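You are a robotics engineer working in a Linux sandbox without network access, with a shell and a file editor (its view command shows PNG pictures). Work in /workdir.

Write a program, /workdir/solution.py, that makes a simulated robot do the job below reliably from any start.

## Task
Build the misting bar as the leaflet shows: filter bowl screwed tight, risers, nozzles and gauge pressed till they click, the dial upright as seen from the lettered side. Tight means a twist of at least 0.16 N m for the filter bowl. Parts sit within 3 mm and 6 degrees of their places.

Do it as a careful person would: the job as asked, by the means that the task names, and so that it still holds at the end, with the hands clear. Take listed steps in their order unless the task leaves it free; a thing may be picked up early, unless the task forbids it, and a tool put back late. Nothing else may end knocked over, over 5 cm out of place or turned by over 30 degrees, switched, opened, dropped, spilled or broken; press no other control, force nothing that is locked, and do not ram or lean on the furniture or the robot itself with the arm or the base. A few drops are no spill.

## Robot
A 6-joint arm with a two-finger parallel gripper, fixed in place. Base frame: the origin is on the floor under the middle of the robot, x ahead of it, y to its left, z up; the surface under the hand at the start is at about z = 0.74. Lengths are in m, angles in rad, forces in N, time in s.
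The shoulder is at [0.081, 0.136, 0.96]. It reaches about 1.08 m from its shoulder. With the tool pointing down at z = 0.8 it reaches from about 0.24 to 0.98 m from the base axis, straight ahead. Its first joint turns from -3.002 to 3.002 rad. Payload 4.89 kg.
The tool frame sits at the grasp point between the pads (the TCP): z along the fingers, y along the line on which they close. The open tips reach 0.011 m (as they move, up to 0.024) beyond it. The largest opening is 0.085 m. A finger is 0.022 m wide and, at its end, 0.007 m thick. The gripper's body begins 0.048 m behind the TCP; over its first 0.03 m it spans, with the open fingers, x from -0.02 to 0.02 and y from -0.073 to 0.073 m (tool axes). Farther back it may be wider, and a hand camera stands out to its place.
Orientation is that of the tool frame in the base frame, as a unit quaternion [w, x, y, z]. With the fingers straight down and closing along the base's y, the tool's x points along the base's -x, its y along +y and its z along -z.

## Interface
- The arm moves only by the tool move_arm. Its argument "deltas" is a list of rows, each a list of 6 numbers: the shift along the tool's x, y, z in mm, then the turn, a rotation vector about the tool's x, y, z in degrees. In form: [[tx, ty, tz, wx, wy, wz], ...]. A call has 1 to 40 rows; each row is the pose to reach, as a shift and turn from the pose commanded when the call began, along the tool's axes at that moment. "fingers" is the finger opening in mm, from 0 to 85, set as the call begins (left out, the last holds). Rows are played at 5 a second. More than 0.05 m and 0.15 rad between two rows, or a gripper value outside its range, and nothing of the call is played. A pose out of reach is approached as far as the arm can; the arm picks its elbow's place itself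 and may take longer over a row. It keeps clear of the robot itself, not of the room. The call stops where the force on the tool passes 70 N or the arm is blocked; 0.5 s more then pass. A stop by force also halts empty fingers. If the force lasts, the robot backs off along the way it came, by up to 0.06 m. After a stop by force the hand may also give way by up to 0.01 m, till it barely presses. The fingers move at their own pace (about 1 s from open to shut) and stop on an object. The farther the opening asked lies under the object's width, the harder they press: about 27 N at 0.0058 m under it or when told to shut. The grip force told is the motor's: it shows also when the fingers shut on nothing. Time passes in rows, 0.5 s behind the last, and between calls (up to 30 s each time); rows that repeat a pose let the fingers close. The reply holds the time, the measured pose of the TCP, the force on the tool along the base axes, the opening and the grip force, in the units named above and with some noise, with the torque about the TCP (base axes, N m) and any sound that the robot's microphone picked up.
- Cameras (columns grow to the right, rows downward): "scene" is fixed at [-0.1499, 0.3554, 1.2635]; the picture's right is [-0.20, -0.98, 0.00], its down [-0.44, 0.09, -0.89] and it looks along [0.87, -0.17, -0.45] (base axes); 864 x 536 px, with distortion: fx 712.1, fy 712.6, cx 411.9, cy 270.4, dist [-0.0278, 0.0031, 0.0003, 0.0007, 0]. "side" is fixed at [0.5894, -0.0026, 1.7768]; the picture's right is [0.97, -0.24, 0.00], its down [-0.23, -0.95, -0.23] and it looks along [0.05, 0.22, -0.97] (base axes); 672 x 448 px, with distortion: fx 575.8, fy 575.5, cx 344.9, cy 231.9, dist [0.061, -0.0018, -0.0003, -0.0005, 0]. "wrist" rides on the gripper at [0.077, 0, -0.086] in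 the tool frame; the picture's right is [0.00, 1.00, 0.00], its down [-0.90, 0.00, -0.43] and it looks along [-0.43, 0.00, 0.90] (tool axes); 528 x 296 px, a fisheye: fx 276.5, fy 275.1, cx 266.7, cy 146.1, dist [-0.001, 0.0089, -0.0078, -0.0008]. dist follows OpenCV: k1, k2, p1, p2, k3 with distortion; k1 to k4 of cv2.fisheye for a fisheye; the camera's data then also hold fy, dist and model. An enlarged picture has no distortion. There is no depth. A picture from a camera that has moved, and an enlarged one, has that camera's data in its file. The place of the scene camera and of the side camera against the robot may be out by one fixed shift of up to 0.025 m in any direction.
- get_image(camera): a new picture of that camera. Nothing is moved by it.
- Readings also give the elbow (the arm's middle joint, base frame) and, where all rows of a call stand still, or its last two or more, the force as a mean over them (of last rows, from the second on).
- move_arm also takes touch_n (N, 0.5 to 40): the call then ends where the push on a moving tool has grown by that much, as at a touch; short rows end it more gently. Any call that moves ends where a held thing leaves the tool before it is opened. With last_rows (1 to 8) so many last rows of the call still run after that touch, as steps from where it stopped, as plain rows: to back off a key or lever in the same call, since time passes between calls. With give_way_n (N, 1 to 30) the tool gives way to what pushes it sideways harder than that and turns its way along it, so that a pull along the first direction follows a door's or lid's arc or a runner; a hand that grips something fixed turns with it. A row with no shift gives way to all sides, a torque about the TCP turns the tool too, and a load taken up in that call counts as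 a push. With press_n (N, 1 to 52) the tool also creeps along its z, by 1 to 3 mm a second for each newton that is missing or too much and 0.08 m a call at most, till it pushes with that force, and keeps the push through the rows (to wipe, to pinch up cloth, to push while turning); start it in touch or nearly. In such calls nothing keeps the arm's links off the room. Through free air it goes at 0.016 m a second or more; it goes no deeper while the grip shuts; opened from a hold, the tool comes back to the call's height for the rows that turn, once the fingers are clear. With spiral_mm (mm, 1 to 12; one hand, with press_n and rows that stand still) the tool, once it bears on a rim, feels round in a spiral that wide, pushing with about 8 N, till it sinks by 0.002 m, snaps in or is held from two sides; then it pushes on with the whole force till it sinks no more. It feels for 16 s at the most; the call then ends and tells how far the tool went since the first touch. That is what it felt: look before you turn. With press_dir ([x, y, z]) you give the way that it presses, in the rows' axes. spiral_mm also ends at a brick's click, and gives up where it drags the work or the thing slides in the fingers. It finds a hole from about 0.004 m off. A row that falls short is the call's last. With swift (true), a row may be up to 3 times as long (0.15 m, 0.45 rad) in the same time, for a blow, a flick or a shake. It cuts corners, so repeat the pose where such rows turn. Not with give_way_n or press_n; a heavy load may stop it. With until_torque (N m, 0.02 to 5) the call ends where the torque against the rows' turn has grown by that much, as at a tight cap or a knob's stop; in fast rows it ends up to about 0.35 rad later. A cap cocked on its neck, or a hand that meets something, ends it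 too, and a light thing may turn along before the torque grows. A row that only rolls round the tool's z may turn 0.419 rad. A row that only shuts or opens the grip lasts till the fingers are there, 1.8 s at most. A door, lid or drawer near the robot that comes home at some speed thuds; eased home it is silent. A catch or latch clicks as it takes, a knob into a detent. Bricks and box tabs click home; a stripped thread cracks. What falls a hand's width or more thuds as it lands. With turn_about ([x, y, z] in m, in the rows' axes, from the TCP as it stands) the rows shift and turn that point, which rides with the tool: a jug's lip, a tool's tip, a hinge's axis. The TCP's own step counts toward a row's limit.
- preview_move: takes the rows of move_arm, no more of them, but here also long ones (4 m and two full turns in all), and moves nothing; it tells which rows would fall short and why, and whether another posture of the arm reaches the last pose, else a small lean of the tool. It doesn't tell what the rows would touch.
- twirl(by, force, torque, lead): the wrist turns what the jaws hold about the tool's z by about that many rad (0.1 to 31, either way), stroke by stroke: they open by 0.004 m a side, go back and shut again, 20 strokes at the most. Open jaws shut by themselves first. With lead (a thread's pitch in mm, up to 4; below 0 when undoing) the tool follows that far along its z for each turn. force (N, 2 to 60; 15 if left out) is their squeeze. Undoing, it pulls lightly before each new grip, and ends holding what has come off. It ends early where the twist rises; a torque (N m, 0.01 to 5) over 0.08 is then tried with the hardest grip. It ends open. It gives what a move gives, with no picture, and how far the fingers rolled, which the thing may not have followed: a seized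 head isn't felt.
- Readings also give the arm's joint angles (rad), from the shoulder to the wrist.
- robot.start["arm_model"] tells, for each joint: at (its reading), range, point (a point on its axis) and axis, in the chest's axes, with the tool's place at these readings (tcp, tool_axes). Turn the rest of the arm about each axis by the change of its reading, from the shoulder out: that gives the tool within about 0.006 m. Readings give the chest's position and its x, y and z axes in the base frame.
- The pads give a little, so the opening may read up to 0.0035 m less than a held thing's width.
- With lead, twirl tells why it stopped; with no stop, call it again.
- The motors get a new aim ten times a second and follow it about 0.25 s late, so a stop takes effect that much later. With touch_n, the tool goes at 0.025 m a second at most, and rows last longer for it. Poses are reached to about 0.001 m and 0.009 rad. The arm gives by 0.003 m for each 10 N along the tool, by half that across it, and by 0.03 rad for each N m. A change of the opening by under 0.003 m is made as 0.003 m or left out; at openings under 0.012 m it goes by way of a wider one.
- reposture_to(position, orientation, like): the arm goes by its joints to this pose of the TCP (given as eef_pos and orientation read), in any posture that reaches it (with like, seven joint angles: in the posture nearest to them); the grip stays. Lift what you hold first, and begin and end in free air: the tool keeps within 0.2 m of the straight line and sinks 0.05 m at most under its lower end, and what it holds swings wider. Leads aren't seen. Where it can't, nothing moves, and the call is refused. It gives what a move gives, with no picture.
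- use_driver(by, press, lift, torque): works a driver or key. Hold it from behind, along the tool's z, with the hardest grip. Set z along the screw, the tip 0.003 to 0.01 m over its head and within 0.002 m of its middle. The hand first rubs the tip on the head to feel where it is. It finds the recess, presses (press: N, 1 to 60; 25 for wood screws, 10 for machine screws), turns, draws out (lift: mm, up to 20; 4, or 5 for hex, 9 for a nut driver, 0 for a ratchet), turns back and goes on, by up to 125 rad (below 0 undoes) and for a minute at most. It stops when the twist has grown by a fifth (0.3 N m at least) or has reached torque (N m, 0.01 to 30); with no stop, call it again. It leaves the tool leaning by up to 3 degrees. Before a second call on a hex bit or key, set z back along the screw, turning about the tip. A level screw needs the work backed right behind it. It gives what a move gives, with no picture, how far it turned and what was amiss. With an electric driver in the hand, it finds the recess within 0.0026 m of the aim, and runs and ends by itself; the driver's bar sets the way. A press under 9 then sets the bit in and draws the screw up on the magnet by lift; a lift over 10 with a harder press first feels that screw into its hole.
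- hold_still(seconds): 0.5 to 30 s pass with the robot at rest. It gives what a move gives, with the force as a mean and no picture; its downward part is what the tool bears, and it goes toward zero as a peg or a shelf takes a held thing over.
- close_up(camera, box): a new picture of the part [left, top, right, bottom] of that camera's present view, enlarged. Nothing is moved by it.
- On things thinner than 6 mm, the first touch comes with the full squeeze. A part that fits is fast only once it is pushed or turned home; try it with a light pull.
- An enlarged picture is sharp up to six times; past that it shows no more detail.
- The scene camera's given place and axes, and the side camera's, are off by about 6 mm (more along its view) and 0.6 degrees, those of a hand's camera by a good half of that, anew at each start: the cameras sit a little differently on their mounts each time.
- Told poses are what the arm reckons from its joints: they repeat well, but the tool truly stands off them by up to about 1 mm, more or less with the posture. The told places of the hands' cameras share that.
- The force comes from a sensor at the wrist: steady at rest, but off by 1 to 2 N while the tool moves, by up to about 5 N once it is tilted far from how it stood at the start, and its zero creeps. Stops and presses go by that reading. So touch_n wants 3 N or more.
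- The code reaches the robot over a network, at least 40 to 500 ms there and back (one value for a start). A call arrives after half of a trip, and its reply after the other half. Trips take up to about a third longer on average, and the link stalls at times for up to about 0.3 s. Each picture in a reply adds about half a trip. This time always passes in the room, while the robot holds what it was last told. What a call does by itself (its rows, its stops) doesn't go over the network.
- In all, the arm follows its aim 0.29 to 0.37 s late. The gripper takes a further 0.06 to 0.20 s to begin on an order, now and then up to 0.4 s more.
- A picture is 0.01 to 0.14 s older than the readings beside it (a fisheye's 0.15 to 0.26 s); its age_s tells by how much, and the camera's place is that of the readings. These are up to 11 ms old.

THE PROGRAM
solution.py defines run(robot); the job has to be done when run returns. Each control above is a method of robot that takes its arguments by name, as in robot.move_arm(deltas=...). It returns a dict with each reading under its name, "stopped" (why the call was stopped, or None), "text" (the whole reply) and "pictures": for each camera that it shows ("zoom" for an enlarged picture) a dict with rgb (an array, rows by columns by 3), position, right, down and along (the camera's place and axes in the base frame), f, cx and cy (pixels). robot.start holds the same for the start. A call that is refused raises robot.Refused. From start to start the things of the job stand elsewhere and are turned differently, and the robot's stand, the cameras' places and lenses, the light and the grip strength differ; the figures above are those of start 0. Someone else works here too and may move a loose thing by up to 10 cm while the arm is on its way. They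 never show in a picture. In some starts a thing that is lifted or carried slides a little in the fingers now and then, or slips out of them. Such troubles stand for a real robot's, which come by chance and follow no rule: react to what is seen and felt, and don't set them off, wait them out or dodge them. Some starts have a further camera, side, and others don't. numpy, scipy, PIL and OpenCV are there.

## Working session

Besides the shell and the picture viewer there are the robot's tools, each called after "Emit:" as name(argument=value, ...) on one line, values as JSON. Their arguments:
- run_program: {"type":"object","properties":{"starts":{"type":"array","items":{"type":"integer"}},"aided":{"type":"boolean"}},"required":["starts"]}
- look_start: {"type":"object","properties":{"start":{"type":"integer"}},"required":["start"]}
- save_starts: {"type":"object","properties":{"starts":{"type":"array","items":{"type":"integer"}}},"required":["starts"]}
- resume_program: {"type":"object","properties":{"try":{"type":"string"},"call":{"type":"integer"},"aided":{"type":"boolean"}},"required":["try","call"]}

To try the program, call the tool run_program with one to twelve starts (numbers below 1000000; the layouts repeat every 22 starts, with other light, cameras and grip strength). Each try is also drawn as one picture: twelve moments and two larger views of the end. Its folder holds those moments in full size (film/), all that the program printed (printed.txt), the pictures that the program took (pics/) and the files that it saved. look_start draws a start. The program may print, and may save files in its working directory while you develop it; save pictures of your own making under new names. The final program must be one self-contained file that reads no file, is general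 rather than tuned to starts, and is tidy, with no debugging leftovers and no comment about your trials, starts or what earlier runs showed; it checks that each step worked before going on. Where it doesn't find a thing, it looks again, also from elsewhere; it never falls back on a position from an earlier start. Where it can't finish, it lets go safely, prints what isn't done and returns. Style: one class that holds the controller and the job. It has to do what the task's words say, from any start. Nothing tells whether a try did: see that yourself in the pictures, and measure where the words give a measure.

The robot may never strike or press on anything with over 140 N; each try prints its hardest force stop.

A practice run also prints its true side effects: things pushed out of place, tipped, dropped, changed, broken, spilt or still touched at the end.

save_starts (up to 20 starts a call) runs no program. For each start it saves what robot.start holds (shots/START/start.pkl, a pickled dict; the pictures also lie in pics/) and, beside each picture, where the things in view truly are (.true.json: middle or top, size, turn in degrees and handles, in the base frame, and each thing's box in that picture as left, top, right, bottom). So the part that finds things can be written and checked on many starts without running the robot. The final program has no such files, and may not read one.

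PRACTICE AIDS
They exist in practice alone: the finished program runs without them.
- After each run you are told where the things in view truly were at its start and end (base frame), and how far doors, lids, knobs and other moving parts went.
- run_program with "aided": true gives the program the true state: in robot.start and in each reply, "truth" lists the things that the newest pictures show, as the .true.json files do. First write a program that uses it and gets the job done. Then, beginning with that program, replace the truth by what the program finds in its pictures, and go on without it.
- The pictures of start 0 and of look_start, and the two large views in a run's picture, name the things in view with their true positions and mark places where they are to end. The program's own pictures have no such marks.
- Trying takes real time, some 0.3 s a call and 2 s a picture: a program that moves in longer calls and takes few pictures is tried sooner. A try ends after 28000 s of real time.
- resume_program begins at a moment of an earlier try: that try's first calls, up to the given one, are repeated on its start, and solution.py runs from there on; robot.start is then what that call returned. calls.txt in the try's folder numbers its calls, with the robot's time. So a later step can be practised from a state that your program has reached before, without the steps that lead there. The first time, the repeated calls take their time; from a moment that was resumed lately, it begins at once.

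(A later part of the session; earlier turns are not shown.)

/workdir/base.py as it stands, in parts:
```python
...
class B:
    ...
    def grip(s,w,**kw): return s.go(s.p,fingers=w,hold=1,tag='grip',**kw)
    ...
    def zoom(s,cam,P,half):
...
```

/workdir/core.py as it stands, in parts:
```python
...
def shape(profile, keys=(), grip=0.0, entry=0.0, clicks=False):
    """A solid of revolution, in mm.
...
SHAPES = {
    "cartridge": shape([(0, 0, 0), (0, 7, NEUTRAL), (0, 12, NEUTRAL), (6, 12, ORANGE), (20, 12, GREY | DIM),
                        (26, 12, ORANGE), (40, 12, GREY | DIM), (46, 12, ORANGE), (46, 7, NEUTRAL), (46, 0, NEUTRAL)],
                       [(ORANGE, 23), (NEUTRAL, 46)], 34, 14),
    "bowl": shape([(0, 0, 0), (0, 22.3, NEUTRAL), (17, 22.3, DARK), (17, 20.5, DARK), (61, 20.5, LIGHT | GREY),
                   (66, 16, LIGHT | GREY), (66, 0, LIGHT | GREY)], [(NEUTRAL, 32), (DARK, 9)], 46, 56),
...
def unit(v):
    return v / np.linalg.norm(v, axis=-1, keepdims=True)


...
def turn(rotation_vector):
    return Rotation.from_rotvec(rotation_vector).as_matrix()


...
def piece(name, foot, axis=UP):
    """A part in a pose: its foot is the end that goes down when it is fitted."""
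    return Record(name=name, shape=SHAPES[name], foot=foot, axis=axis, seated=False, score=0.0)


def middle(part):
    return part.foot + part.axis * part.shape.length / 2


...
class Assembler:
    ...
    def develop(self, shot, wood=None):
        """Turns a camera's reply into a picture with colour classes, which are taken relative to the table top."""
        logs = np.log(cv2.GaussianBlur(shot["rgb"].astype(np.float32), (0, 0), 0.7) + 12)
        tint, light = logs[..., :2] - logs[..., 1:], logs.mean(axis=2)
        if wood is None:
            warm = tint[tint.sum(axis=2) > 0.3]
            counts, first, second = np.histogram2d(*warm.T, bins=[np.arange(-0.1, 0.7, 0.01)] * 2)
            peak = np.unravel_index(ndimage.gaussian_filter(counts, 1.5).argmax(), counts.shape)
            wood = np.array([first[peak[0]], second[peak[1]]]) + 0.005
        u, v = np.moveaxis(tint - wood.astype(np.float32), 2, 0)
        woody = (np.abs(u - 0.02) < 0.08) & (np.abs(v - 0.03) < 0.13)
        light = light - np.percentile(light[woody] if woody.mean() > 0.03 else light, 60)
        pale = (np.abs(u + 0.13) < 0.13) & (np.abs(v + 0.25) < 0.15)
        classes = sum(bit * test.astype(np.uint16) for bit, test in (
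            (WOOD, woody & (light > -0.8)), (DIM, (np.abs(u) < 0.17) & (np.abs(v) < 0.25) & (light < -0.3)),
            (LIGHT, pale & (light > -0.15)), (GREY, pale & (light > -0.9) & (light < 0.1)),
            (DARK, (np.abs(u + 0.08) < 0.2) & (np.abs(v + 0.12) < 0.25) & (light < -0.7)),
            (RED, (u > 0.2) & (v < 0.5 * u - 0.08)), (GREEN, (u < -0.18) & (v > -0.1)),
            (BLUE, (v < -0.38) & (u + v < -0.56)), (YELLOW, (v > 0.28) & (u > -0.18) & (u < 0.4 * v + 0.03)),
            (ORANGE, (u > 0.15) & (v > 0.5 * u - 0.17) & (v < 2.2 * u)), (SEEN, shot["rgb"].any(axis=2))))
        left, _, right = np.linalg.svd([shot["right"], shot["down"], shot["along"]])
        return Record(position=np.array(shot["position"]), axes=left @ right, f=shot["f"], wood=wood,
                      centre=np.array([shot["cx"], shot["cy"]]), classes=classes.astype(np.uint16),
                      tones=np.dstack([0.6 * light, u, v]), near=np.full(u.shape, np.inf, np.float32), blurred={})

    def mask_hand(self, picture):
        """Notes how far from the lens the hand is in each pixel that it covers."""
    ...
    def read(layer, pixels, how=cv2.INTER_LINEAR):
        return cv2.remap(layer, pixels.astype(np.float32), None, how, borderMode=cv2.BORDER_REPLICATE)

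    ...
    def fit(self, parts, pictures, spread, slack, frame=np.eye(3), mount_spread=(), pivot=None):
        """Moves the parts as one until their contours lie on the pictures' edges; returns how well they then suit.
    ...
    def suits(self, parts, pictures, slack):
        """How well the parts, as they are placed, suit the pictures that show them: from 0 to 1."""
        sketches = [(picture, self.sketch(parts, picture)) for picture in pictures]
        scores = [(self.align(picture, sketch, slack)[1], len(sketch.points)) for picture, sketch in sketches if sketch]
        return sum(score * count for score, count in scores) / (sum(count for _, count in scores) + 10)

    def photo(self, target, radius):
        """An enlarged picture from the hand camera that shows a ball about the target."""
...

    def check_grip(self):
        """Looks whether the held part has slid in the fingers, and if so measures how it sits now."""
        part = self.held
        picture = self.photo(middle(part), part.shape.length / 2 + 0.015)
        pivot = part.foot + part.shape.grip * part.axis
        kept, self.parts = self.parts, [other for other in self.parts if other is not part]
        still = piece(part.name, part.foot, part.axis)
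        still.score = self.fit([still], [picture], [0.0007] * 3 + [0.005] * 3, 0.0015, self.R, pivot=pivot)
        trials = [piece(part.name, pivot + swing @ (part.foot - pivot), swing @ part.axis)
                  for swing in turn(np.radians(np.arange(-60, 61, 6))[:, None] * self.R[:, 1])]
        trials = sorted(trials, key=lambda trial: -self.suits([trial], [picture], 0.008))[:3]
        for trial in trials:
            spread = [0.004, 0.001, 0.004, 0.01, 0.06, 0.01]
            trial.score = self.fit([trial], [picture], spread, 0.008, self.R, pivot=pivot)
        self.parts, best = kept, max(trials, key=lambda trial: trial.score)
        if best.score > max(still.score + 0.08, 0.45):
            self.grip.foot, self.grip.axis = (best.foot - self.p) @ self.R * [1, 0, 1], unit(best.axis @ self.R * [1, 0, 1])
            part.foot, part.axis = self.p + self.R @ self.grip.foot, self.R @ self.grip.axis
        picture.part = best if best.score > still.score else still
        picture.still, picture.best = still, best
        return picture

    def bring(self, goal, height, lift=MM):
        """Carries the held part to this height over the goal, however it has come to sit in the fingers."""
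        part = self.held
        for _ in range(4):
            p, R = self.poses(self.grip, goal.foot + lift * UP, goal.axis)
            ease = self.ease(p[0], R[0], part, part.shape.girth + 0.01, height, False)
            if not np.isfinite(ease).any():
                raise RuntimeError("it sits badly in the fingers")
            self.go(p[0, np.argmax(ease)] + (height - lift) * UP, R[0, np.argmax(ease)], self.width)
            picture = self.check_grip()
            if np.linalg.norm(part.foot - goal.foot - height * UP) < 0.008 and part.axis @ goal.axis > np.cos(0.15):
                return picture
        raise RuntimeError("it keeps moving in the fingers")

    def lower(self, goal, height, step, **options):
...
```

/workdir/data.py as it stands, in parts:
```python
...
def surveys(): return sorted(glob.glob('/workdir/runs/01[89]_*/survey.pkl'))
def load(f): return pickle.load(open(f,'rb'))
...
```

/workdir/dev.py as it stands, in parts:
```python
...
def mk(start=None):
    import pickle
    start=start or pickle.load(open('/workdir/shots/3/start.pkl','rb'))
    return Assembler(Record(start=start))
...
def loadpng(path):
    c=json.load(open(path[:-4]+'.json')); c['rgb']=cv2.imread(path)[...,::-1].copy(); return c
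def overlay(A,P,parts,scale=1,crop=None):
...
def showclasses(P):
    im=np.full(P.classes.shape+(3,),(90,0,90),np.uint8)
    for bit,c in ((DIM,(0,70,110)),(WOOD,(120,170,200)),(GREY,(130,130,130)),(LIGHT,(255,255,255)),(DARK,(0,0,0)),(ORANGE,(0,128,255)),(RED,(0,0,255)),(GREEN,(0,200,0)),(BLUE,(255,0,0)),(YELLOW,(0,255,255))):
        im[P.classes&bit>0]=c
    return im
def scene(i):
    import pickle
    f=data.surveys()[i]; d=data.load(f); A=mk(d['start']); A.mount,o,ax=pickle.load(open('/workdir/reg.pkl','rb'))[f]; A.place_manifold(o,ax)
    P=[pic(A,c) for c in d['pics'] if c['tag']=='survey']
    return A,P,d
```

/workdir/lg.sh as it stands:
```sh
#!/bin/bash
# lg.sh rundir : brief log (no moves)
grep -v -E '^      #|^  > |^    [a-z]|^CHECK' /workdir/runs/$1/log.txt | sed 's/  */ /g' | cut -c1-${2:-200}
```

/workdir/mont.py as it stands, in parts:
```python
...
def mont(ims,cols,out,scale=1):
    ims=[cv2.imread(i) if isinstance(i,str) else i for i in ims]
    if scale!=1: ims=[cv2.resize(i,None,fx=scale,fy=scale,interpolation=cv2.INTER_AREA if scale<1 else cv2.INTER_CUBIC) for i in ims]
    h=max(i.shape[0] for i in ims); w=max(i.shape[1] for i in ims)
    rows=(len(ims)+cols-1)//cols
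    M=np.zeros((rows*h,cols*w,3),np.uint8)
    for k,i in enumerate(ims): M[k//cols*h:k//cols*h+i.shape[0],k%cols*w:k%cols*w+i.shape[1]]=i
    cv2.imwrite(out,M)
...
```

```bash
cd /workdir && ls runs/021_start22/pics | head -60 | tr '\n' ' '; head -c 600 runs/021_start22/calls.txt; grep -A16 SURVEY runs/021_start22/log.txt | cut -c1-110
```

```text
000_scene.json 000_scene.png 000_side.json 000_side.png 000_wrist.json 000_wrist.png 002_zoom.json 002_zoom.png 005_zoom.json 005_zoom.png 007_zoom.json 007_zoom.png 010_zoom.json 010_zoom.png 011_zoom.json 011_zoom.png 013_zoom.json 013_zoom.png 014_zoom.json 014_zoom.png 017_zoom.json 017_zoom.png 018_zoom.json 018_zoom.png 021_zoom.json 021_zoom.png 022_zoom.json 022_zoom.png 024_zoom.json 024_zoom.png 025_zoom.json 025_zoom.png 028_zoom.json 028_zoom.png 029_zoom.json 029_zoom.png 031_zoom.json 031_zoom.png 032_zoom.json 032_zoom.png 035_zoom.json 035_zoom.png 037_zoom.json 037_zoom.png 040_zoom.json 040_zoom.png 043_zoom.json 043_zoom.png 045_zoom.json 045_zoom.png 053_zoom.json 053_zoom.png 062_zoom.json 062_zoom.png 065_zoom.json 065_zoom.png 067_zoom.json 067_zoom.png 075_zoom.json 075_zoom.png 1 1.3 s move_arm
2 1.6 s close_up
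3 6.8 s move_arm
4 7.1 s close_up
5 9.0 s move_arm
6 9.2 s close_up
7 13.1 s move_arm
8 13.3 s close_up
9 13.8 s close_up
10 16.4 s move_arm
11 16.7 s close_up
12 17.2 s close_up
13 20.7 s move_arm
14 21.0 s close_up
15 21.5 s close_up
16 26.6 s move_arm
17 26.9 s close_up
18 27.4 s close_up
19 29.8 s move_arm
20 30.1 s close_up
21 30.6 s close_up
22 36.0 s move_arm
23 36.3 s close_up
24 36.8 s close_up
25 40.0 s move_arm
26 40.2 s close_up
27 40.7 s close_up
28 43.3 s move_arm
29 43.5 s close_up
30 46.7 s move_arm
31 47.0 s close_up
32 49.5 s move_arm
33 49.8SURVEY [0.7511 0.2809 0.7389] [-2.3  0.6  3.2  2.7  8.   3.8] 13 racks 2
    blue riser foot[-173.5 -130.6   11.4] ax[0. 0. 1.] sc0.68
    red riser foot[-278.1 -131.6   10.2] ax[0.   0.03 1.  ] sc0.81
    green riser foot[-225.1 -130.7   11.5] ax[0.01 0.01 1.  ] sc0.72
    yellow riser foot[-121.7 -131.5   10.6] ax[-0.    0.02  1.  ] sc0.89
    blue nozzle foot[-296.2 -214.1   10. ] ax[-0.22  0.98 -0.01] sc0.80
    red nozzle foot[-49.7 -90.3  10. ] ax[0.66 0.75 0.03] sc0.83
    cartridge foot[  22.6 -194.8    0.9] ax[-0.01 -0.01  1.  ] sc0.72
    gauge foot[ 69.9 -95.3  -0.2] ax[-0.01  0.01  1.  ] sc0.78
    bowl foot[ 203.4 -118.5   21.8] ax[1.   0.04 0.02] sc0.78
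    strainer foot[  76.9 -172.8    0.4] ax[-0.02 -0.    1.  ] sc0.78
    strainer foot[206.3 -37.4   0. ] ax[-0.03  0.    1.  ] sc0.77
    strainer foot[168.2 122.3   0.6] ax[-0.03 -0.01  1.  ] sc0.76
    strainer foot[-17.9  92.4   0.3] ax[-0.01 -0.    1.  ] sc0.66
CHECKPOINT 33
INSTALL cartridge foot[134.5   0.   46. ] ax[0. 0. 1.] sc0.00
  > locate
```

```bash
cd /workdir/runs/021_start22/pics && python3 /workdir/mont.py 4 0.45 002_zoom.png 005_zoom.png 007_zoom.png 010_zoom.png 013_zoom.png 017_zoom.png 021_zoom.png 024_zoom.png 028_zoom.png 031_zoom.png 035_zoom.png 037_zoom.png; python3 -c "
import cv2,glob
for f in sorted(glob.glob('0[0-3]*zoom.png')): print(f[:3],cv2.imread(f).shape[:2],end='; ')"; ls /workdir/pics/m.png; cat /workdir/mont.py; cat /workdir/data.py
```

```text
002 (538, 864); 005 (528, 528); 007 (528, 528); 010 (528, 528); 011 (528, 528); 013 (528, 528); 014 (528, 528); 017 (528, 528); 018 (528, 528); 021 (528, 528); 022 (528, 528); 024 (528, 528); 025 (528, 528); 028 (528, 528); 029 (528, 528); 031 (528, 528); 032 (528, 528); 035 (528, 528); 037 (528, 528); /workdir/pics/m.png
import sys, cv2, numpy as np
def mont(ims,cols,out,scale=1):
    ims=[cv2.imread(i) if isinstance(i,str) else i for i in ims]
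    if scale!=1: ims=[cv2.resize(i,None,fx=scale,fy=scale,interpolation=cv2.INTER_AREA if scale<1 else cv2.INTER_CUBIC) for i in ims]
    h=max(i.shape[0] for i in ims); w=max(i.shape[1] for i in ims)
    rows=(len(ims)+cols-1)//cols
    M=np.zeros((rows*h,cols*w,3),np.uint8)
    for k,i in enumerate(ims): M[k//cols*h:k//cols*h+i.shape[0],k%cols*w:k%cols*w+i.shape[1]]=i
    cv2.imwrite(out,M)
if __name__=='__main__':
    mont(sys.argv[3:],int(sys.argv[1]),'/workdir/pics/m.png',float(sys.argv[2]))
import pickle,glob,numpy as np,cv2
def surveys(): return sorted(glob.glob('/workdir/runs/01[89]_*/survey.pkl'))
def load(f): return pickle.load(open(f,'rb'))
def pj(c,P):
    q=(np.asarray(P)-c['position'])@np.array([c['right'],c['down'],c['along']]).T
    return q[...,:2]/q[...,2:]*c['f']+[c['cx'],c['cy']]
```

View /workdir/pics/m.png

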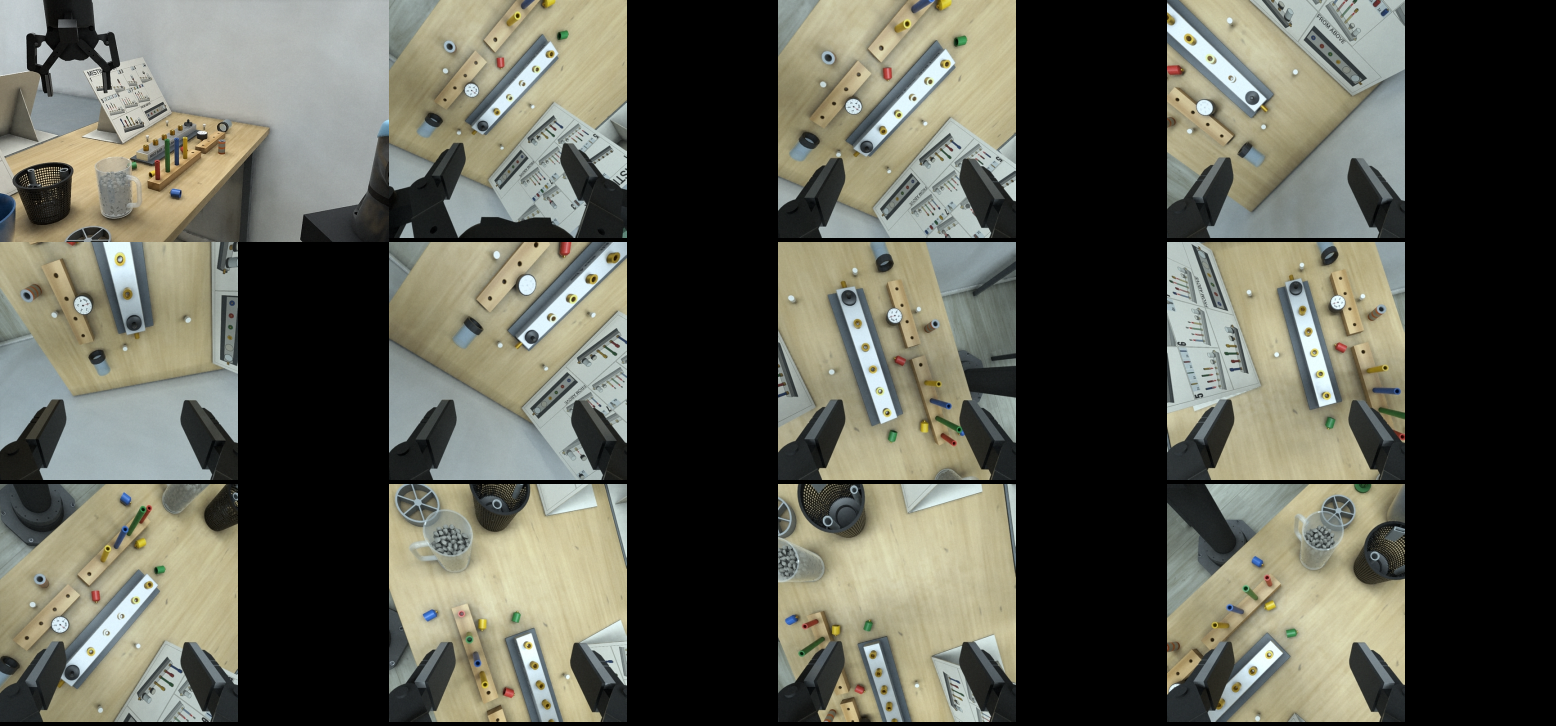

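```bash
cd /workdir && cat > /tmp/a.py <<'E'
from dev import *
import pickle
r='runs/021_start22/'
A=mk(); A.__dict__.update(pickle.load(open(r+'ck_33.pkl','rb')))
print(A.wood,A.table_end,A.table_front)
ims=[]
for n in ('005','021','031','035'):
    P=A.develop(loadpng(r+f'pics/{n}_zoom.png'),A.wood); ims.append(showclasses(P)); print(n,A.develop(loadpng(r+f'pics/{n}_zoom.png')).wood)
H=((A.distances<0)*np.arange(1,len(A.distances)+1)[:,None,None]).max(0)
ims.append(cv2.resize(cv2.applyColorMap((H*5).astype(np.uint8),cv2.COLORMAP_JET),None,fx=2.6,fy=2.6,interpolation=cv2.INTER_NEAREST)[::-1])
ims.append(cv2.resize(np.dstack([A.clutter.astype(np.uint8)*255]*3),None,fx=1.3,fy=1.3)[::-1])
mont(ims,3,'pics/m.png',0.75)
E
PYTHONPATH=. python3 /tmp/a.py
```

```text
Traceback (most recent call last):
  File "/tmp/a.py", line 1, in <module>
    from dev import *
  File "/workdir/dev.py", line 1, in <module>
    from core import *
  File "/workdir/core.py", line 4, in <module>
    import cv2
ModuleNotFoundError: No module named 'cv2'
```

View /workdir/pics/m.png

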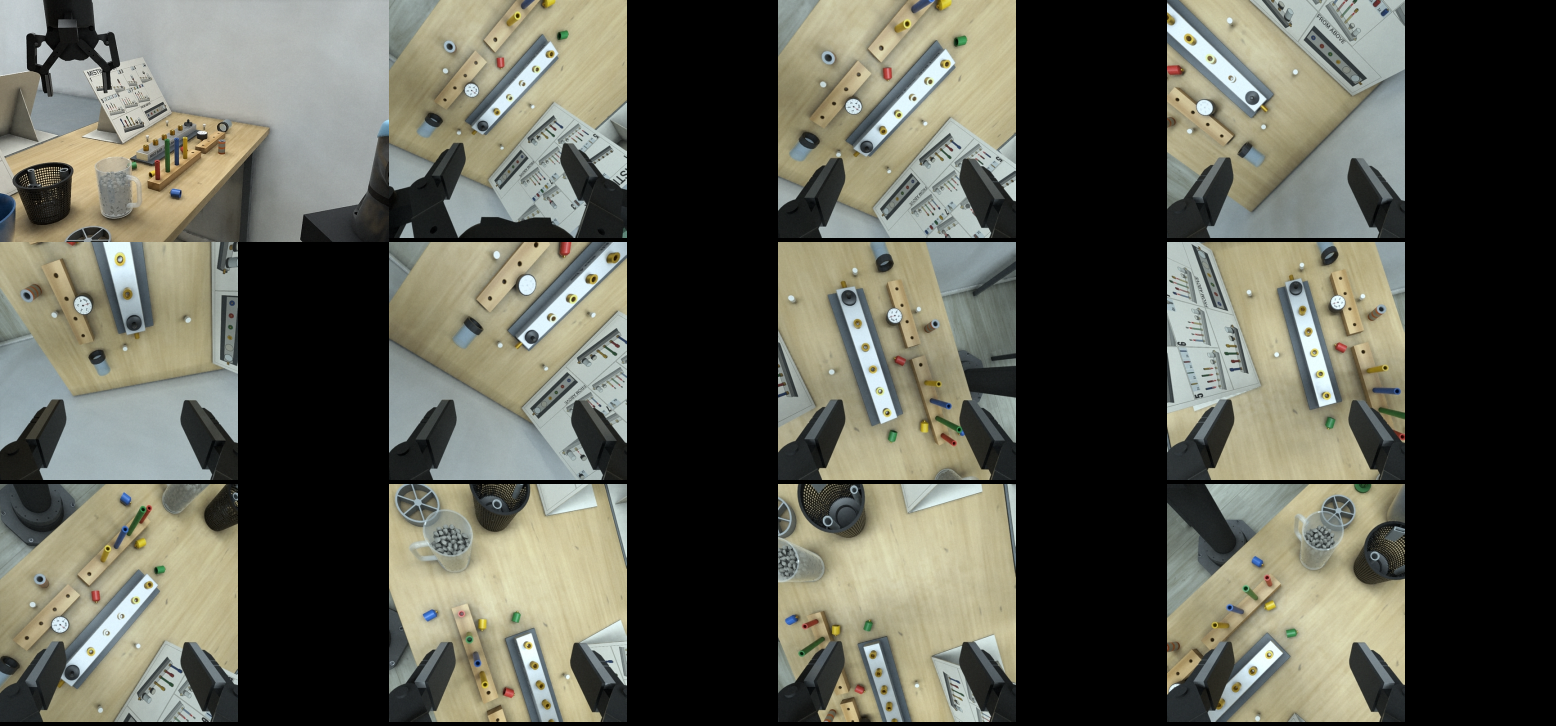

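```bash
cd /workdir && cp /tmp/a.py t_a.py && rm -f pics/m.png && python3 t_a.py && ls pics/m.png
```

```text
[0.055 0.265] 0.36 -0.261
005 [0.055 0.265]
021 [0.055 0.255]
031 [0.065 0.255]
035 [0.065 0.255]
pics/m.png
```

View /workdir/pics/m.png

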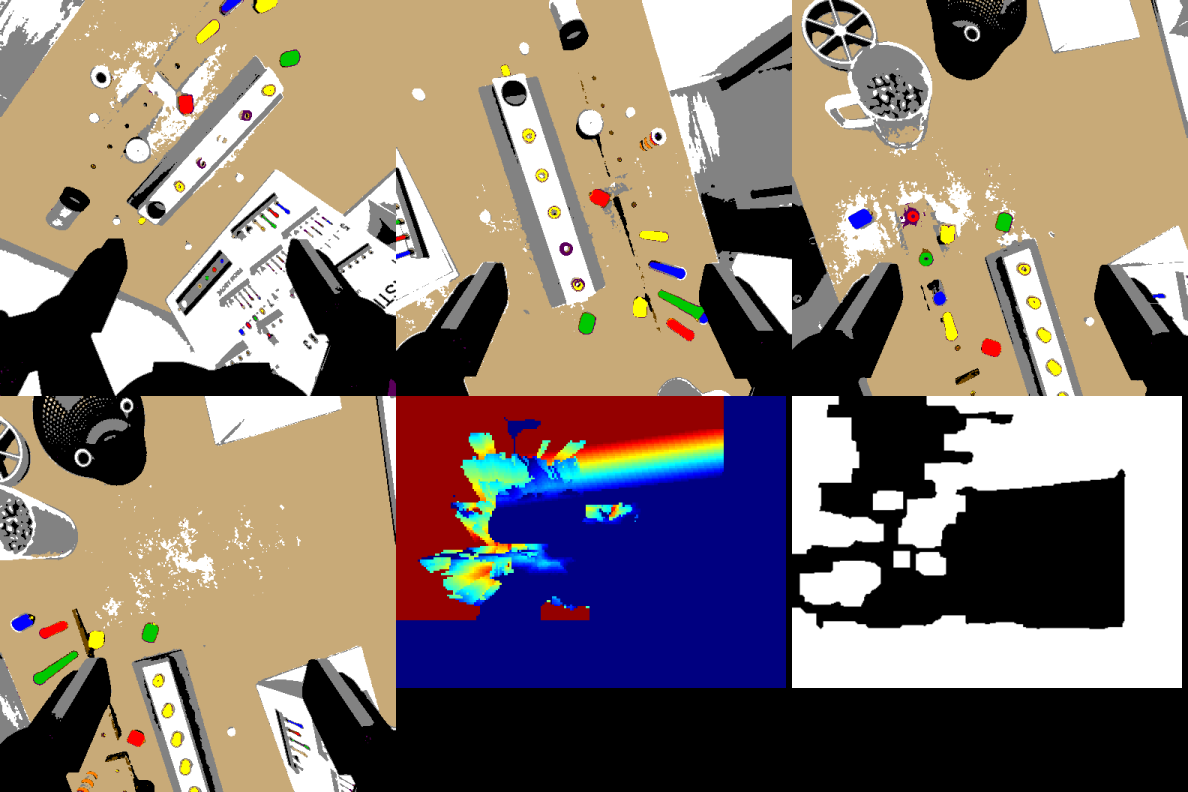

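```bash
cd /workdir && cat > t_a.py <<'E'
from dev import *
import pickle
r='runs/021_start22/'
A=mk(); A.__dict__.update(pickle.load(open(r+'ck_33.pkl','rb')))
ims=[]
def vis(P):
    s=P.tones[...,1]+P.tones[...,2]
    im=cv2.applyColorMap(np.clip((s+0.3)/0.4*255,0,255).astype(np.uint8),cv2.COLORMAP_TURBO)
    im[(s<-0.07)&(s>-0.078)]=0
    return im
for n in ('028','031','035','037'):
    P=A.develop(loadpng(r+f'pics/{n}_zoom.png'),A.wood); ims.append(vis(P))
for i in (0,3,7,10):
    A,P,d=scene(i); ims.append(vis(P[-2])); print(i,P[-2].wood)
mont(ims,4,'pics/m.png',0.62)
E
rm pics/m.png; python3 t_a.py
```

```text
0 [0.135 0.245]
3 [0.175 0.265]
7 [0.135 0.245]
10 [0.215 0.305]
```

View /workdir/pics/m.png

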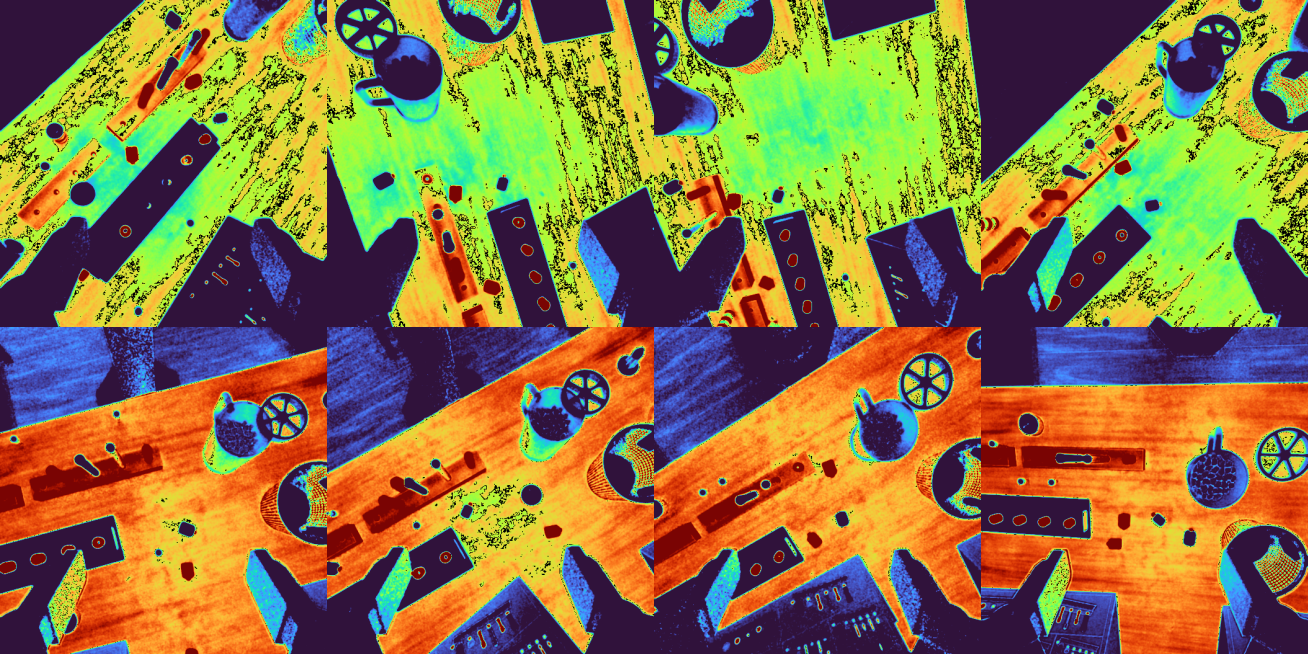

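```bash
cd /workdir && cat > t_a.py <<'E'
from dev import *
import glob
def est(rgb):
    logs=np.log(cv2.GaussianBlur(rgb.astype(np.float32),(0,0),0.7)+12); tint=logs[...,:2]-logs[...,1:]; light=logs.mean(2)
    bright=tint[light>np.percentile(light,35)]; w=bright.sum(1); lo=np.percentile(w,5)
    def mode(t):
        c,a,b=np.histogram2d(*t.T,bins=[np.arange(-0.3,0.7,0.01)]*2); k=np.unravel_index(ndimage.gaussian_filter(c,1.5).argmax(),c.shape); return np.array([a[k[0]],b[k[1]]])+0.005
    return lo,mode(bright[w>lo+0.22]),mode(tint[tint.sum(2)>0.3]),(w>lo+0.22).mean()
def show(tag,rgb):
    lo,new,old,fr=est(rgb)
    return f'{tag}:{lo:.2f}/{new.sum():.2f}'+(f'(old{old.sum():.2f})' if abs(new-old).sum()>0.035 else '')
for cam in ('scene','wrist','side'):
    print(cam,*[show(i,cv2.imread(f)[...,::-1]) for i in range(26) for f in glob.glob(f'shots/{i}/pics/*{cam}.png')])
for f in data.surveys():
    d=data.load(f); print(*[show('',c['rgb']) for c in d['pics'] if c['tag']=='survey'][:5])
print(*[show('',cv2.imread(f'runs/021_start22/pics/{n}_zoom.png')[...,::-1]) for n in ('005','007','010','021','031','035')])
E
python3 t_a.py
```

```text
scene 0:0.07/0.53 1:-0.07/0.33 2:0.01/0.43 3:0.02/0.48 4:-0.03/0.37 5:0.10/0.52 6:0.02/0.50 7:0.01/0.42 8:0.13/0.54 9:0.10/0.50 10:0.04/0.45 11:0.01/0.42 12:-0.03/0.37 13:0.09/0.51 14:0.03/0.45 15:0.07/0.50 16:-0.02/0.43 17:-0.03/0.39 18:0.01/0.41 19:0.05/0.47 20:0.13/0.57 21:0.06/0.55 22:-0.05/0.35 23:-0.01/0.40 24:0.05/0.53 25:0.08/0.50
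wrist 0:0.09/0.50 1:0.02/0.36 2:0.05/0.39 3:0.15/0.46 4:0.05/0.44 5:0.12/0.49 6:0.08/0.45 7:0.03/0.39 8:0.03/0.39 9:0.09/0.49 10:0.07/0.42 11:0.03/0.38 12:0.02/0.40 13:0.11/0.48 14:0.09/0.42 15:0.20/0.60 16:0.11/0.53 17:0.10/0.45 18:0.03/0.33 19:0.10/0.42 20:0.07/0.49 21:0.07/0.50 22:-0.11/0.22(old0.31) 23:0.07/0.38 24:0.12/0.50 25:0.04/0.40
side 0:-0.16/0.47 1:0.02/0.37 2:-0.00/0.41 3:0.00/0.43 4:-0.02/0.36 5:0.05/0.48 6:0.01/0.42 7:0.11/0.59 8:0.03/0.52 9:-0.39/0.37 10:-0.07/0.47 11:0.08/0.44 12:-0.06/0.40 13:-0.00/0.47 14:-0.10/0.28 15:-0.18/0.16(old0.50) 16:0.05/0.52 17:0.02/0.41 18:-0.05/0.36 19:0.08/0.50 20:0.06/0.44 21:-0.12/0.13(old0.50) 22:-0.02/0.34 23:-0.01/0.33 24:0.13/0.58 25:0.06/0.46
:0.02/0.38 :0.01/0.38 :0.01/0.42 :0.01/0.40 :0.01/0.40
:0.08/0.40(old0.49) :0.10/0.47 :0.08/0.48 :0.06/0.48 :0.08/0.48
:0.11/0.49 :0.10/0.51 :0.12/0.52 :0.12/0.50 :0.11/0.51
:0.05/0.42 :0.07/0.43 :0.05/0.45 :0.08/0.44 :0.04/0.44
:0.06/0.42 :0.04/0.44 :0.05/0.47 :0.05/0.44 :0.06/0.44
:-0.01/0.32 :-0.01/0.35 :-0.03/0.35 :-0.03/0.34 :-0.03/0.36
:0.11/0.53 :0.14/0.54 :0.15/0.56 :0.15/0.55 :0.15/0.54
:0.01/0.35 :0.01/0.38 :0.00/0.41 :0.00/0.39 :0.01/0.39
:0.05/0.43 :0.05/0.43 :0.05/0.46 :0.05/0.45 :0.05/0.46
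:0.03/0.43 :0.02/0.44 :0.06/0.47 :0.06/0.46 :0.06/0.46
:0.13/0.53 :0.16/0.53 :0.15/0.55 :0.13/0.52 :0.18/0.54
:0.11/0.51 :0.14/0.50 :0.12/0.53 :0.11/0.52 :0.11/0.52
:-0.11/0.25(old0.32) :-0.10/0.24(old0.32) :-0.11/0.23(old0.31) :-0.12/0.24(old0.31) :-0.06/0.24(old0.32) :-0.06/0.23(old0.32)
```

```bash
cd /workdir && python3 - <<'E'
import re
s=open('t_a.py').read()
s=s.replace("return lo,mode(bright[w>lo+0.22])","th=np.percentile(w,[12,97]).mean()\n    return th,np.median(bright[w>th],axis=0)")
s=s.replace("f'{tag}:{lo:.2f}/{new.sum():.2f}'+(f'(old{old.sum():.2f})' if abs(new-old).sum()>0.035 else '')","f'{tag}:{new.sum():.2f}(old{old.sum():.2f})' if abs(new-old).sum()>0.045 else '.'")
open('t_a.py','w').write(s)
E
python3 t_a.py
```

```text
scene . . . . . . . . . . . . . . . . . . . . . . . . . .
wrist . . . . . . . . . . . . . . . 15:0.54(old0.61) . . . . . . 22:0.22(old0.31) . . .
side . . . . . . . . . . . . . . . . . . . . . . . . . .
. . . . .
:0.42(old0.49) . . . .
. . . . .
. . . . .
. . . . .
. . . . .
. . . . .
. . . . .
. . . . .
. . . . .
. . . . .
. . . . .
:0.24(old0.32) :0.24(old0.32) :0.23(old0.31) :0.25(old0.31) :0.24(old0.32) :0.23(old0.32)
```

```bash
cd /workdir && python3 - <<'E'
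s=open('core.py').read()
old=s[s.index("            warm = tint[tint.sum(axis=2) > 0.3]"):s.index("        u, v = np.moveaxis(tint - wood")]
new="""            bright = tint[light >= np.percentile(light, 35)]
            warmth = bright.sum(axis=1)
            wood = np.median(bright[warmth >= np.percentile(warmth, [12, 97]).mean()], axis=0)
"""
open('core.py','w').write(s.replace(old,new))
E
cat >> dev.py <<'E'
def undump(f):
    import pickle
    d=pickle.load(open(f,'rb')); A=mk(); A.__dict__.update(d['state']); pics=[]
    for p in A.parts+A.fittings+[d['part'],d['before']]: p.shape=SHAPES[p.name]
    keep=A.p,A.R,A.width
    for P in d['pics']:
        Q=A.develop(dict(rgb=P.rgb,position=P.position,right=P.axes[0],down=P.axes[1],along=P.axes[2],f=P.f,cx=P.centre[0],cy=P.centre[1]),A.wood)
        A.p,A.R,A.width=P.hand; A.mask_hand(Q); Q.rgb=P.rgb; Q.hand=P.hand; pics.append(Q)
    A.p,A.R,A.width=keep
    T=[q for q in map(truth_part,d['truth']) if q and q.name==d['part'].name]
    tr=min(T,key=lambda q:np.linalg.norm(middle(q)-middle(d['before'])),default=None)
    return A,pics,d['part'],d['before'],tr
E
cat > t_a.py <<'E'
from dev import *
import glob,sys
out=[]
for f in sorted(glob.glob('runs/02[01]*/ov/*grip.pkl')):
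    import pickle
    d=pickle.load(open(f,'rb')); b=d['before']; p=d['part']
    T=[q for q in map(truth_part,d['truth']) if q and q.name==p.name]
    if not T: continue
    e=min(np.linalg.norm(middle(q)-middle(b)) for q in T)*1e3; e2=min(np.linalg.norm(middle(q)-middle(p)) for q in T)*1e3
    if e>3 or e2>3: out.append(f"{f[9:].replace('/ov/',':')[:-9]} {p.name} {e:.0f}->{e2:.0f}")
print(len(glob.glob('runs/02[01]*/ov/*grip.pkl')),'; '.join(out))
E
python3 t_a.py
```

```text
97 start0:0085 bowl 2->4; start0:0093 bowl 3->10; start0:0095 bowl 9->8; start0:0097 bowl 8->8; start0:0104 bowl 8->10; start0:0106 bowl 10->11; start16:0072 bowl 3->3; start16:0246 strainer 1->5; start16:0248 strainer 5->20; start16:0251 strainer 19->19; start16:0252 strainer 19->19; start16:0253 strainer 19->27; start16:0255 strainer 27->27; start16:0272 strainer 9->2; start16:0432 blue nozzle 2->7; start16:0434 blue nozzle 6->6; start16:0441 blue nozzle 7->7; start16:0447 blue nozzle 7->7; start16:0449 blue nozzle 6->1; start22:0154 yellow riser 1->6; start22:0156 yellow riser 6->6; start22:0207 yellow riser 2->19; start22:0209 yellow riser 19->19; start22:0291 yellow riser 2->15; start22:0293 yellow riser 16->16
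```

```bash
cd /workdir && cat > t_a.py <<'E'
from dev import *
ims=[];ims2=[]
for f in ('start16/ov/0246','start16/ov/0432','start22/ov/0154','start22/ov/0207','start22/ov/0291'):
    A,P,p,b,t=undump(f'runs/021_{f}_grip.pkl'); A.parts=[q for q in A.parts if q is not A.held]
    ims.append(cv2.resize(overlay(A,P[0],[b]),(400,400))); ims2.append(cv2.resize(overlay(A,P[0],[p]),(400,400))); print(P[0].rgb.shape,P[0].f)
mont(ims+ims2,5,'pics/m.png',0.85)
E
rm pics/m.png; python3 t_a.py
```

```text
(528, 528, 3) 1308.5
(528, 528, 3) 1036.7
(528, 528, 3) 626.5
(528, 528, 3) 637.2
(528, 528, 3) 652.0
```

View /workdir/pics/m.png

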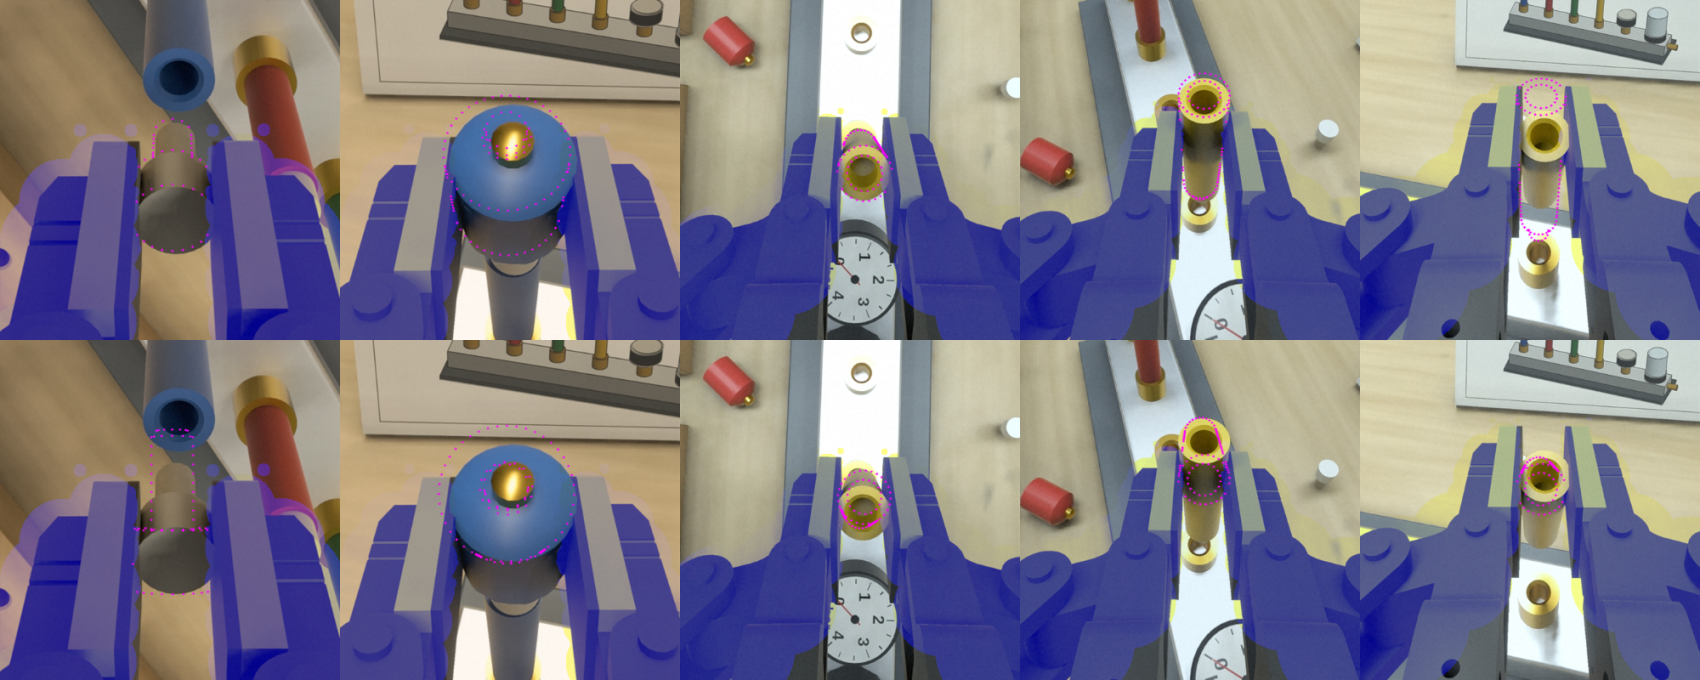

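```bash
cd /workdir && cat > t_grip.py <<'E'
from dev import *
import glob,sys,pickle,os
from multiprocessing import Pool
files=[f for f in sorted(glob.glob('runs/02[0-9]*/ov/*grip.pkl'))]
def one(f):
    A,P,p,b,t=undump(f)
    if t is None or np.linalg.norm(middle(t)-middle(b))>0.0028 or 'start22/ov/0291' in f: return []
    P=P[0]; A.photo=lambda *a:P; rng=np.random.default_rng(int(f[-13:-9])); out=[]; part=A.held; part.shape=b.shape
    for k in range(3):
        piv=b.foot+b.shape.grip*b.axis; d=A.R@(rng.uniform(-1,1,3)*[1,0,1])*[0,0.004,0.008][k]; S=turn(A.R[:,1]*rng.uniform(-1,1)*[0,0.12,0.25][k])
        part.foot,part.axis=piv+d+S@(b.foot-piv),S@b.axis; A.grip.foot,A.grip.axis=(part.foot-A.p)@A.R,part.axis@A.R
        lat=lambda: np.linalg.norm(np.cross(part.foot-b.foot,b.axis))*1e3
        e0=lat(); t0=time.time(); A.check_grip()
        out.append((f[9:-9].replace('/ov/',':'),b.name,k,e0,lat(),(part.foot-b.foot)@b.axis*1e3,np.degrees(np.arccos(min(part.axis@b.axis,1))),P.still.score,P.best.score,time.time()-t0,np.degrees(np.arctan2(*((b.axis@A.R)[[0,2]]*[1,-1])))))
    return out
with Pool(2) as pool: R=sum(pool.map(one,files),[])
for k in range(3):
    r=[x for x in R if x[2]==k]; bad=[x for x in r if x[4]>(2.0 if k else 0.1) or x[6]>6]
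    print('k',k,len(r),'bad',len(bad),'t',round(np.mean([x[9] for x in r]),2),'still',np.round(np.percentile([x[7] for x in r],[0,10,50,90]),2),'best',np.round(np.percentile([x[8] for x in r],[0,10,50,90]),2))
    print('   ',*[f"{x[0][5:]} {x[1].split()[-1][:4]}@{x[10]:.0f} {x[3]:.0f}>{x[4]:.1f},{x[5]:.0f},{x[6]:.0f}d {x[7]:.2f}/{x[8]:.2f};" for x in bad[:14]])
E
python3 - <<'E'
s=open('/workdir/core.py').read()
old=s[s.index("    def check_grip(self):"):s.index("    def bring(self")]
new='''    def check_grip(self):
        """Looks whether the held part has slid in the fingers, and if so measures how it sits now.

        Only its edges count, since the fingers shade its colours.
        """
        part = self.held
        picture = self.photo(middle(part), part.shape.length / 2 + 0.015)
        picture.classes = ~np.zeros_like(picture.classes)
        pivot = part.foot + part.shape.grip * part.axis
        sight = unit(pivot - picture.position)

        def merit(trial):
            slide = np.linalg.norm(trial.foot + part.shape.grip * trial.axis - pivot)
            return trial.score - 5 * slide - 0.2 * np.linalg.norm(trial.axis - part.axis)

        kept, self.parts = self.parts, [other for other in self.parts if other is not part]
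        still = piece(part.name, part.foot, part.axis)
        still.score = self.fit([still], [picture], [0.0005] * 3 + [0.005] * 3, 0.001, self.R, pivot=pivot)
        trials = [piece(part.name, pivot + depth * sight + swing @ (part.foot - pivot), swing @ part.axis)
                  for swing in turn(np.radians(np.arange(-20, 21, 5))[:, None] * self.R[:, 1])
                  for depth in (-0.005, 0.0, 0.005)]
        for trial in trials:
            trial.score = self.suits([trial], [picture], 0.009)
        trials = sorted(trials, key=merit)[-4:]
        for trial in trials:
            spread = [0.004, 0.0007, 0.004, 0.005, 0.05, 0.005]
            trial.score = self.fit([trial], [picture], spread, 0.009, self.R, pivot=pivot)
        self.parts, best = kept, max(trials, key=merit)
        if merit(best) > still.score + 0.02:
            self.grip.foot, self.grip.axis = (best.foot - self.p) @ self.R * [1, 0, 1], unit(best.axis @ self.R * [1, 0, 1])
            part.foot, part.axis = self.p + self.R @ self.grip.foot, self.R @ self.grip.axis
        picture.part = best if merit(best) > still.score else still
        picture.still, picture.best = still, best
        return picture

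'''
open('/workdir/core.py','w').write(s.replace(old,new))
E
export OMP_NUM_THREADS=1 OPENBLAS_NUM_THREADS=1; time python3 t_grip.py
```

```text
multiprocessing.pool.RemoteTraceback: 
"""
Traceback (most recent call last):
  File "/workdir/t_grip.py", line 6, in one
    A,P,p,b,t=undump(f)
              ~~~~~~^^^
  File "/workdir/dev.py", line 72, in undump
    A.p,A.R,A.width=P.hand; A.mask_hand(Q); Q.rgb=P.rgb; Q.hand=P.hand; pics.append(Q)
                    ^^^^^^
AttributeError: 'types.SimpleNamespace' object has no attribute 'hand'
"""

The above exception was the direct cause of the following exception:

Traceback (most recent call last):
  File "/workdir/t_grip.py", line 16, in <module>
    with Pool(2) as pool: R=sum(pool.map(one,files),[])
                                ~~~~~~~~^^^^^^^^^^^
AttributeError: 'types.SimpleNamespace' object has no attribute 'hand'

real	0m26.921s
user	0m47.942s
sys	0m0.283s
```

```bash
cd /workdir && sed -i "s/A.p,A.R,A.width=P.hand; A.mask_hand(Q); Q.rgb=P.rgb; Q.hand=P.hand/Q.hand=getattr(P,'hand',keep); A.p,A.R,A.width=Q.hand; A.mask_hand(Q); Q.rgb=P.rgb/" dev.py && export OMP_NUM_THREADS=1 OPENBLAS_NUM_THREADS=1; time python3 t_grip.py
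```

```text
k 0 75 bad 5 t 0.27 still [0.5  0.64 0.85 0.9 ] best [0.56 0.65 0.85 0.9 ]
    0:0085 bowl@45 0>4.7,1,5d 0.50/0.64; 16:0274 stra@62 0>4.7,-1,18d 0.64/0.79; 16:0319 stra@150 0>1.3,2,3d 0.71/0.80; 22:0074 bowl@45 0>4.3,5,4d 0.50/0.63; 7:0059 bowl@45 0>5.2,1,5d 0.55/0.62;
k 1 75 bad 22 t 0.26 still [0.41 0.47 0.75 0.87] best [0.61 0.66 0.85 0.9 ]
    0:0085 bowl@45 2>2.3,9,5d 0.46/0.61; 0:0205 gaug@15 4>3.8,0,6d 0.84/0.85; 0:0275 rise@-0 2>2.2,6,2d 0.67/0.82; 0:0345 stra@-0 3>4.3,8,4d 0.59/0.68; 0:0412 nozz@-90 2>2.4,-1,6d 0.83/0.85; 1:0043 cart@-30 2>2.3,-2,3d 0.85/0.87; 1:0074 bowl@45 0>4.5,8,4d 0.46/0.66; 16:0214 stra@-0 3>2.5,-4,7d 0.61/0.66; 16:0230 stra@15 2>2.1,-4,6d 0.74/0.76; 16:0274 stra@62 2>4.8,-1,18d 0.59/0.77; 16:0319 stra@150 2>2.5,1,3d 0.80/0.81; 16:0336 stra@-30 3>3.3,-1,6d 0.80/0.82; 16:0419 nozz@-90 3>2.6,0,2d 0.87/0.87; 16:0432 nozz@60 3>2.5,-0,3d 0.91/0.90;
k 2 75 bad 26 t 0.26 still [0.29 0.43 0.59 0.79] best [0.54 0.66 0.85 0.9 ]
    0:0068 bowl@-90 11>2.3,0,2d 0.52/0.78; 0:0085 bowl@45 7>14.1,-0,8d 0.41/0.59; 0:0251 rise@0 14>13.7,-2,12d 0.83/0.89; 0:0299 rise@-0 13>13.1,-5,12d 0.72/0.80; 1:0043 cart@-30 2>3.3,-5,10d 0.79/0.88; 1:0074 bowl@45 16>5.1,8,5d 0.45/0.66; 16:0043 cart@-15 3>3.7,-6,4d 0.67/0.86; 16:0114 gaug@-15 0>6.7,4,2d 0.67/0.82; 16:0196 rise@-0 10>2.8,-8,3d 0.80/0.88; 16:0214 stra@-0 4>3.5,-4,8d 0.60/0.66; 16:0274 stra@62 6>4.7,-1,18d 0.51/0.78; 16:0319 stra@150 2>6.7,4,14d 0.48/0.83; 16:0419 nozz@-90 6>5.8,4,9d 0.80/0.87; 22:0074 bowl@45 16>2.6,8,6d 0.42/0.62;
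real	0m33.625s
user	1m2.454s
sys	0m0.481s
```

```bash
cd /workdir && cat > t_a.py <<'E'
from dev import *
import pickle,glob
for f in sorted(glob.glob('runs/021*/ov/*grip.pkl')):
    d=pickle.load(open(f,'rb')); b=d['before']
    T=[(q,t) for q,t in zip(map(truth_part,d['truth']),d['truth']) if q and q.name==b.name]
    q,t=min(T,key=lambda x:np.linalg.norm(middle(x[0])-middle(b)))
    if b.axis[2]>0.99 and 4<t['tilt']<45 and np.linalg.norm(middle(q)-middle(b))<0.004: print(f[9:-9],b.name,t['tilt'],np.round((middle(q)-middle(b))@d['state']['R']*1e3,1))
E
python3 t_a.py; grep -n -B16 -m1 "moved.*phi 34\|moved.*phi 33" runs/021_start22/log.txt | sed 's/  */ /g' | cut -c1-180; ./lg.sh 021_start7 170 | sed -n '121,130p'
```

```text
start22/ov/0291 yellow riser 19 [ 1.3 -0.   1.2]
356- #280 t630 n13 {'fingers': 85.0} [-410.5 -56.6 320.8] F [-0.2 -0.3 1.8] Tz -0.03 w 84.8 
357- > take_stock
358- > pick
359- plan None 9.4s
360- #282 t651 n29 {'fingers': 85.0} [ 77. 22.9 168.9] F [-0.7 -0.9 0.6] Tz -0.02 w 84.8 
361- #284 t653 n3 {'fingers': 85.0} [ 88.5 -20.2 188.8] F [-0.7 -0.8 -0.3] Tz -0.02 w 84.8 
362- study yellow riser foot[69.6 29.3 52.6] ax[-0.89 -0.44 0.08] sc0.59 err[ 1.2 -0.6 0.8] 29d
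363- plan merit -0.21 phi 75 tilt 11 open 28 0.4s
364- > clasp
365- #286 t657 n10 {'fingers': 28.0} [ 0. -5. 138.6] F [-0.2 -0.5 0.2] Tz -0.02 w 27.5 
366- #287 t660 n12 {'touch_n': 6.0} [-0.1 -5.1 78.9] F [-0.8 -0.6 1. ] Tz 0.02 w 27.5 
367- #288 t662 n1 {'fingers': 0.0} [-0.2 -5.2 78.8] F [-1. -0.4 0.9] Tz 0.02 w 13.5 
368- #289 t664 n5 [ -0.3 -5.6 138.6] F [-0.4 -0.6 0. ] Tz 0.0 w 13.5 
369- > insert
370- > bring
371- #290 t670 n29 [ 16. -20.4 151.8] F [-0.7 -4.6 -2.6] Tz 0.25 w 13.5 
372: grip yellow riser foot[ 3.6 43. 82.8] ax[ 0.13 -0.65 0.75] sc0.59 moved [21.6 0. 40.3] phi 34.0 err[-2.9 15.1 -0.7] 60d | still 0.18 best 0.84 err[-0.9 15.5 -0.7] 60d
 plan merit 0.11 phi 75 tilt 12 open 36 0.1s
 grip green nozzle foot[-41.9 -0. 180.5] ax[0. 0. 1.] sc0.89 moved [0. 0. 0.] phi 74.8 err[-0.5 1.1 1. ] 3d | still 0.74 best 0.74 err[ 0.4 1.3 -0.6] 6d
 ! insert it does not go in
 study green nozzle foot[-42.4 0.2 147.9] ax[-0. 0.04 1. ] sc0.82 err[ 1. -0. 0.3] 4d
DONE green nozzle 81s
```

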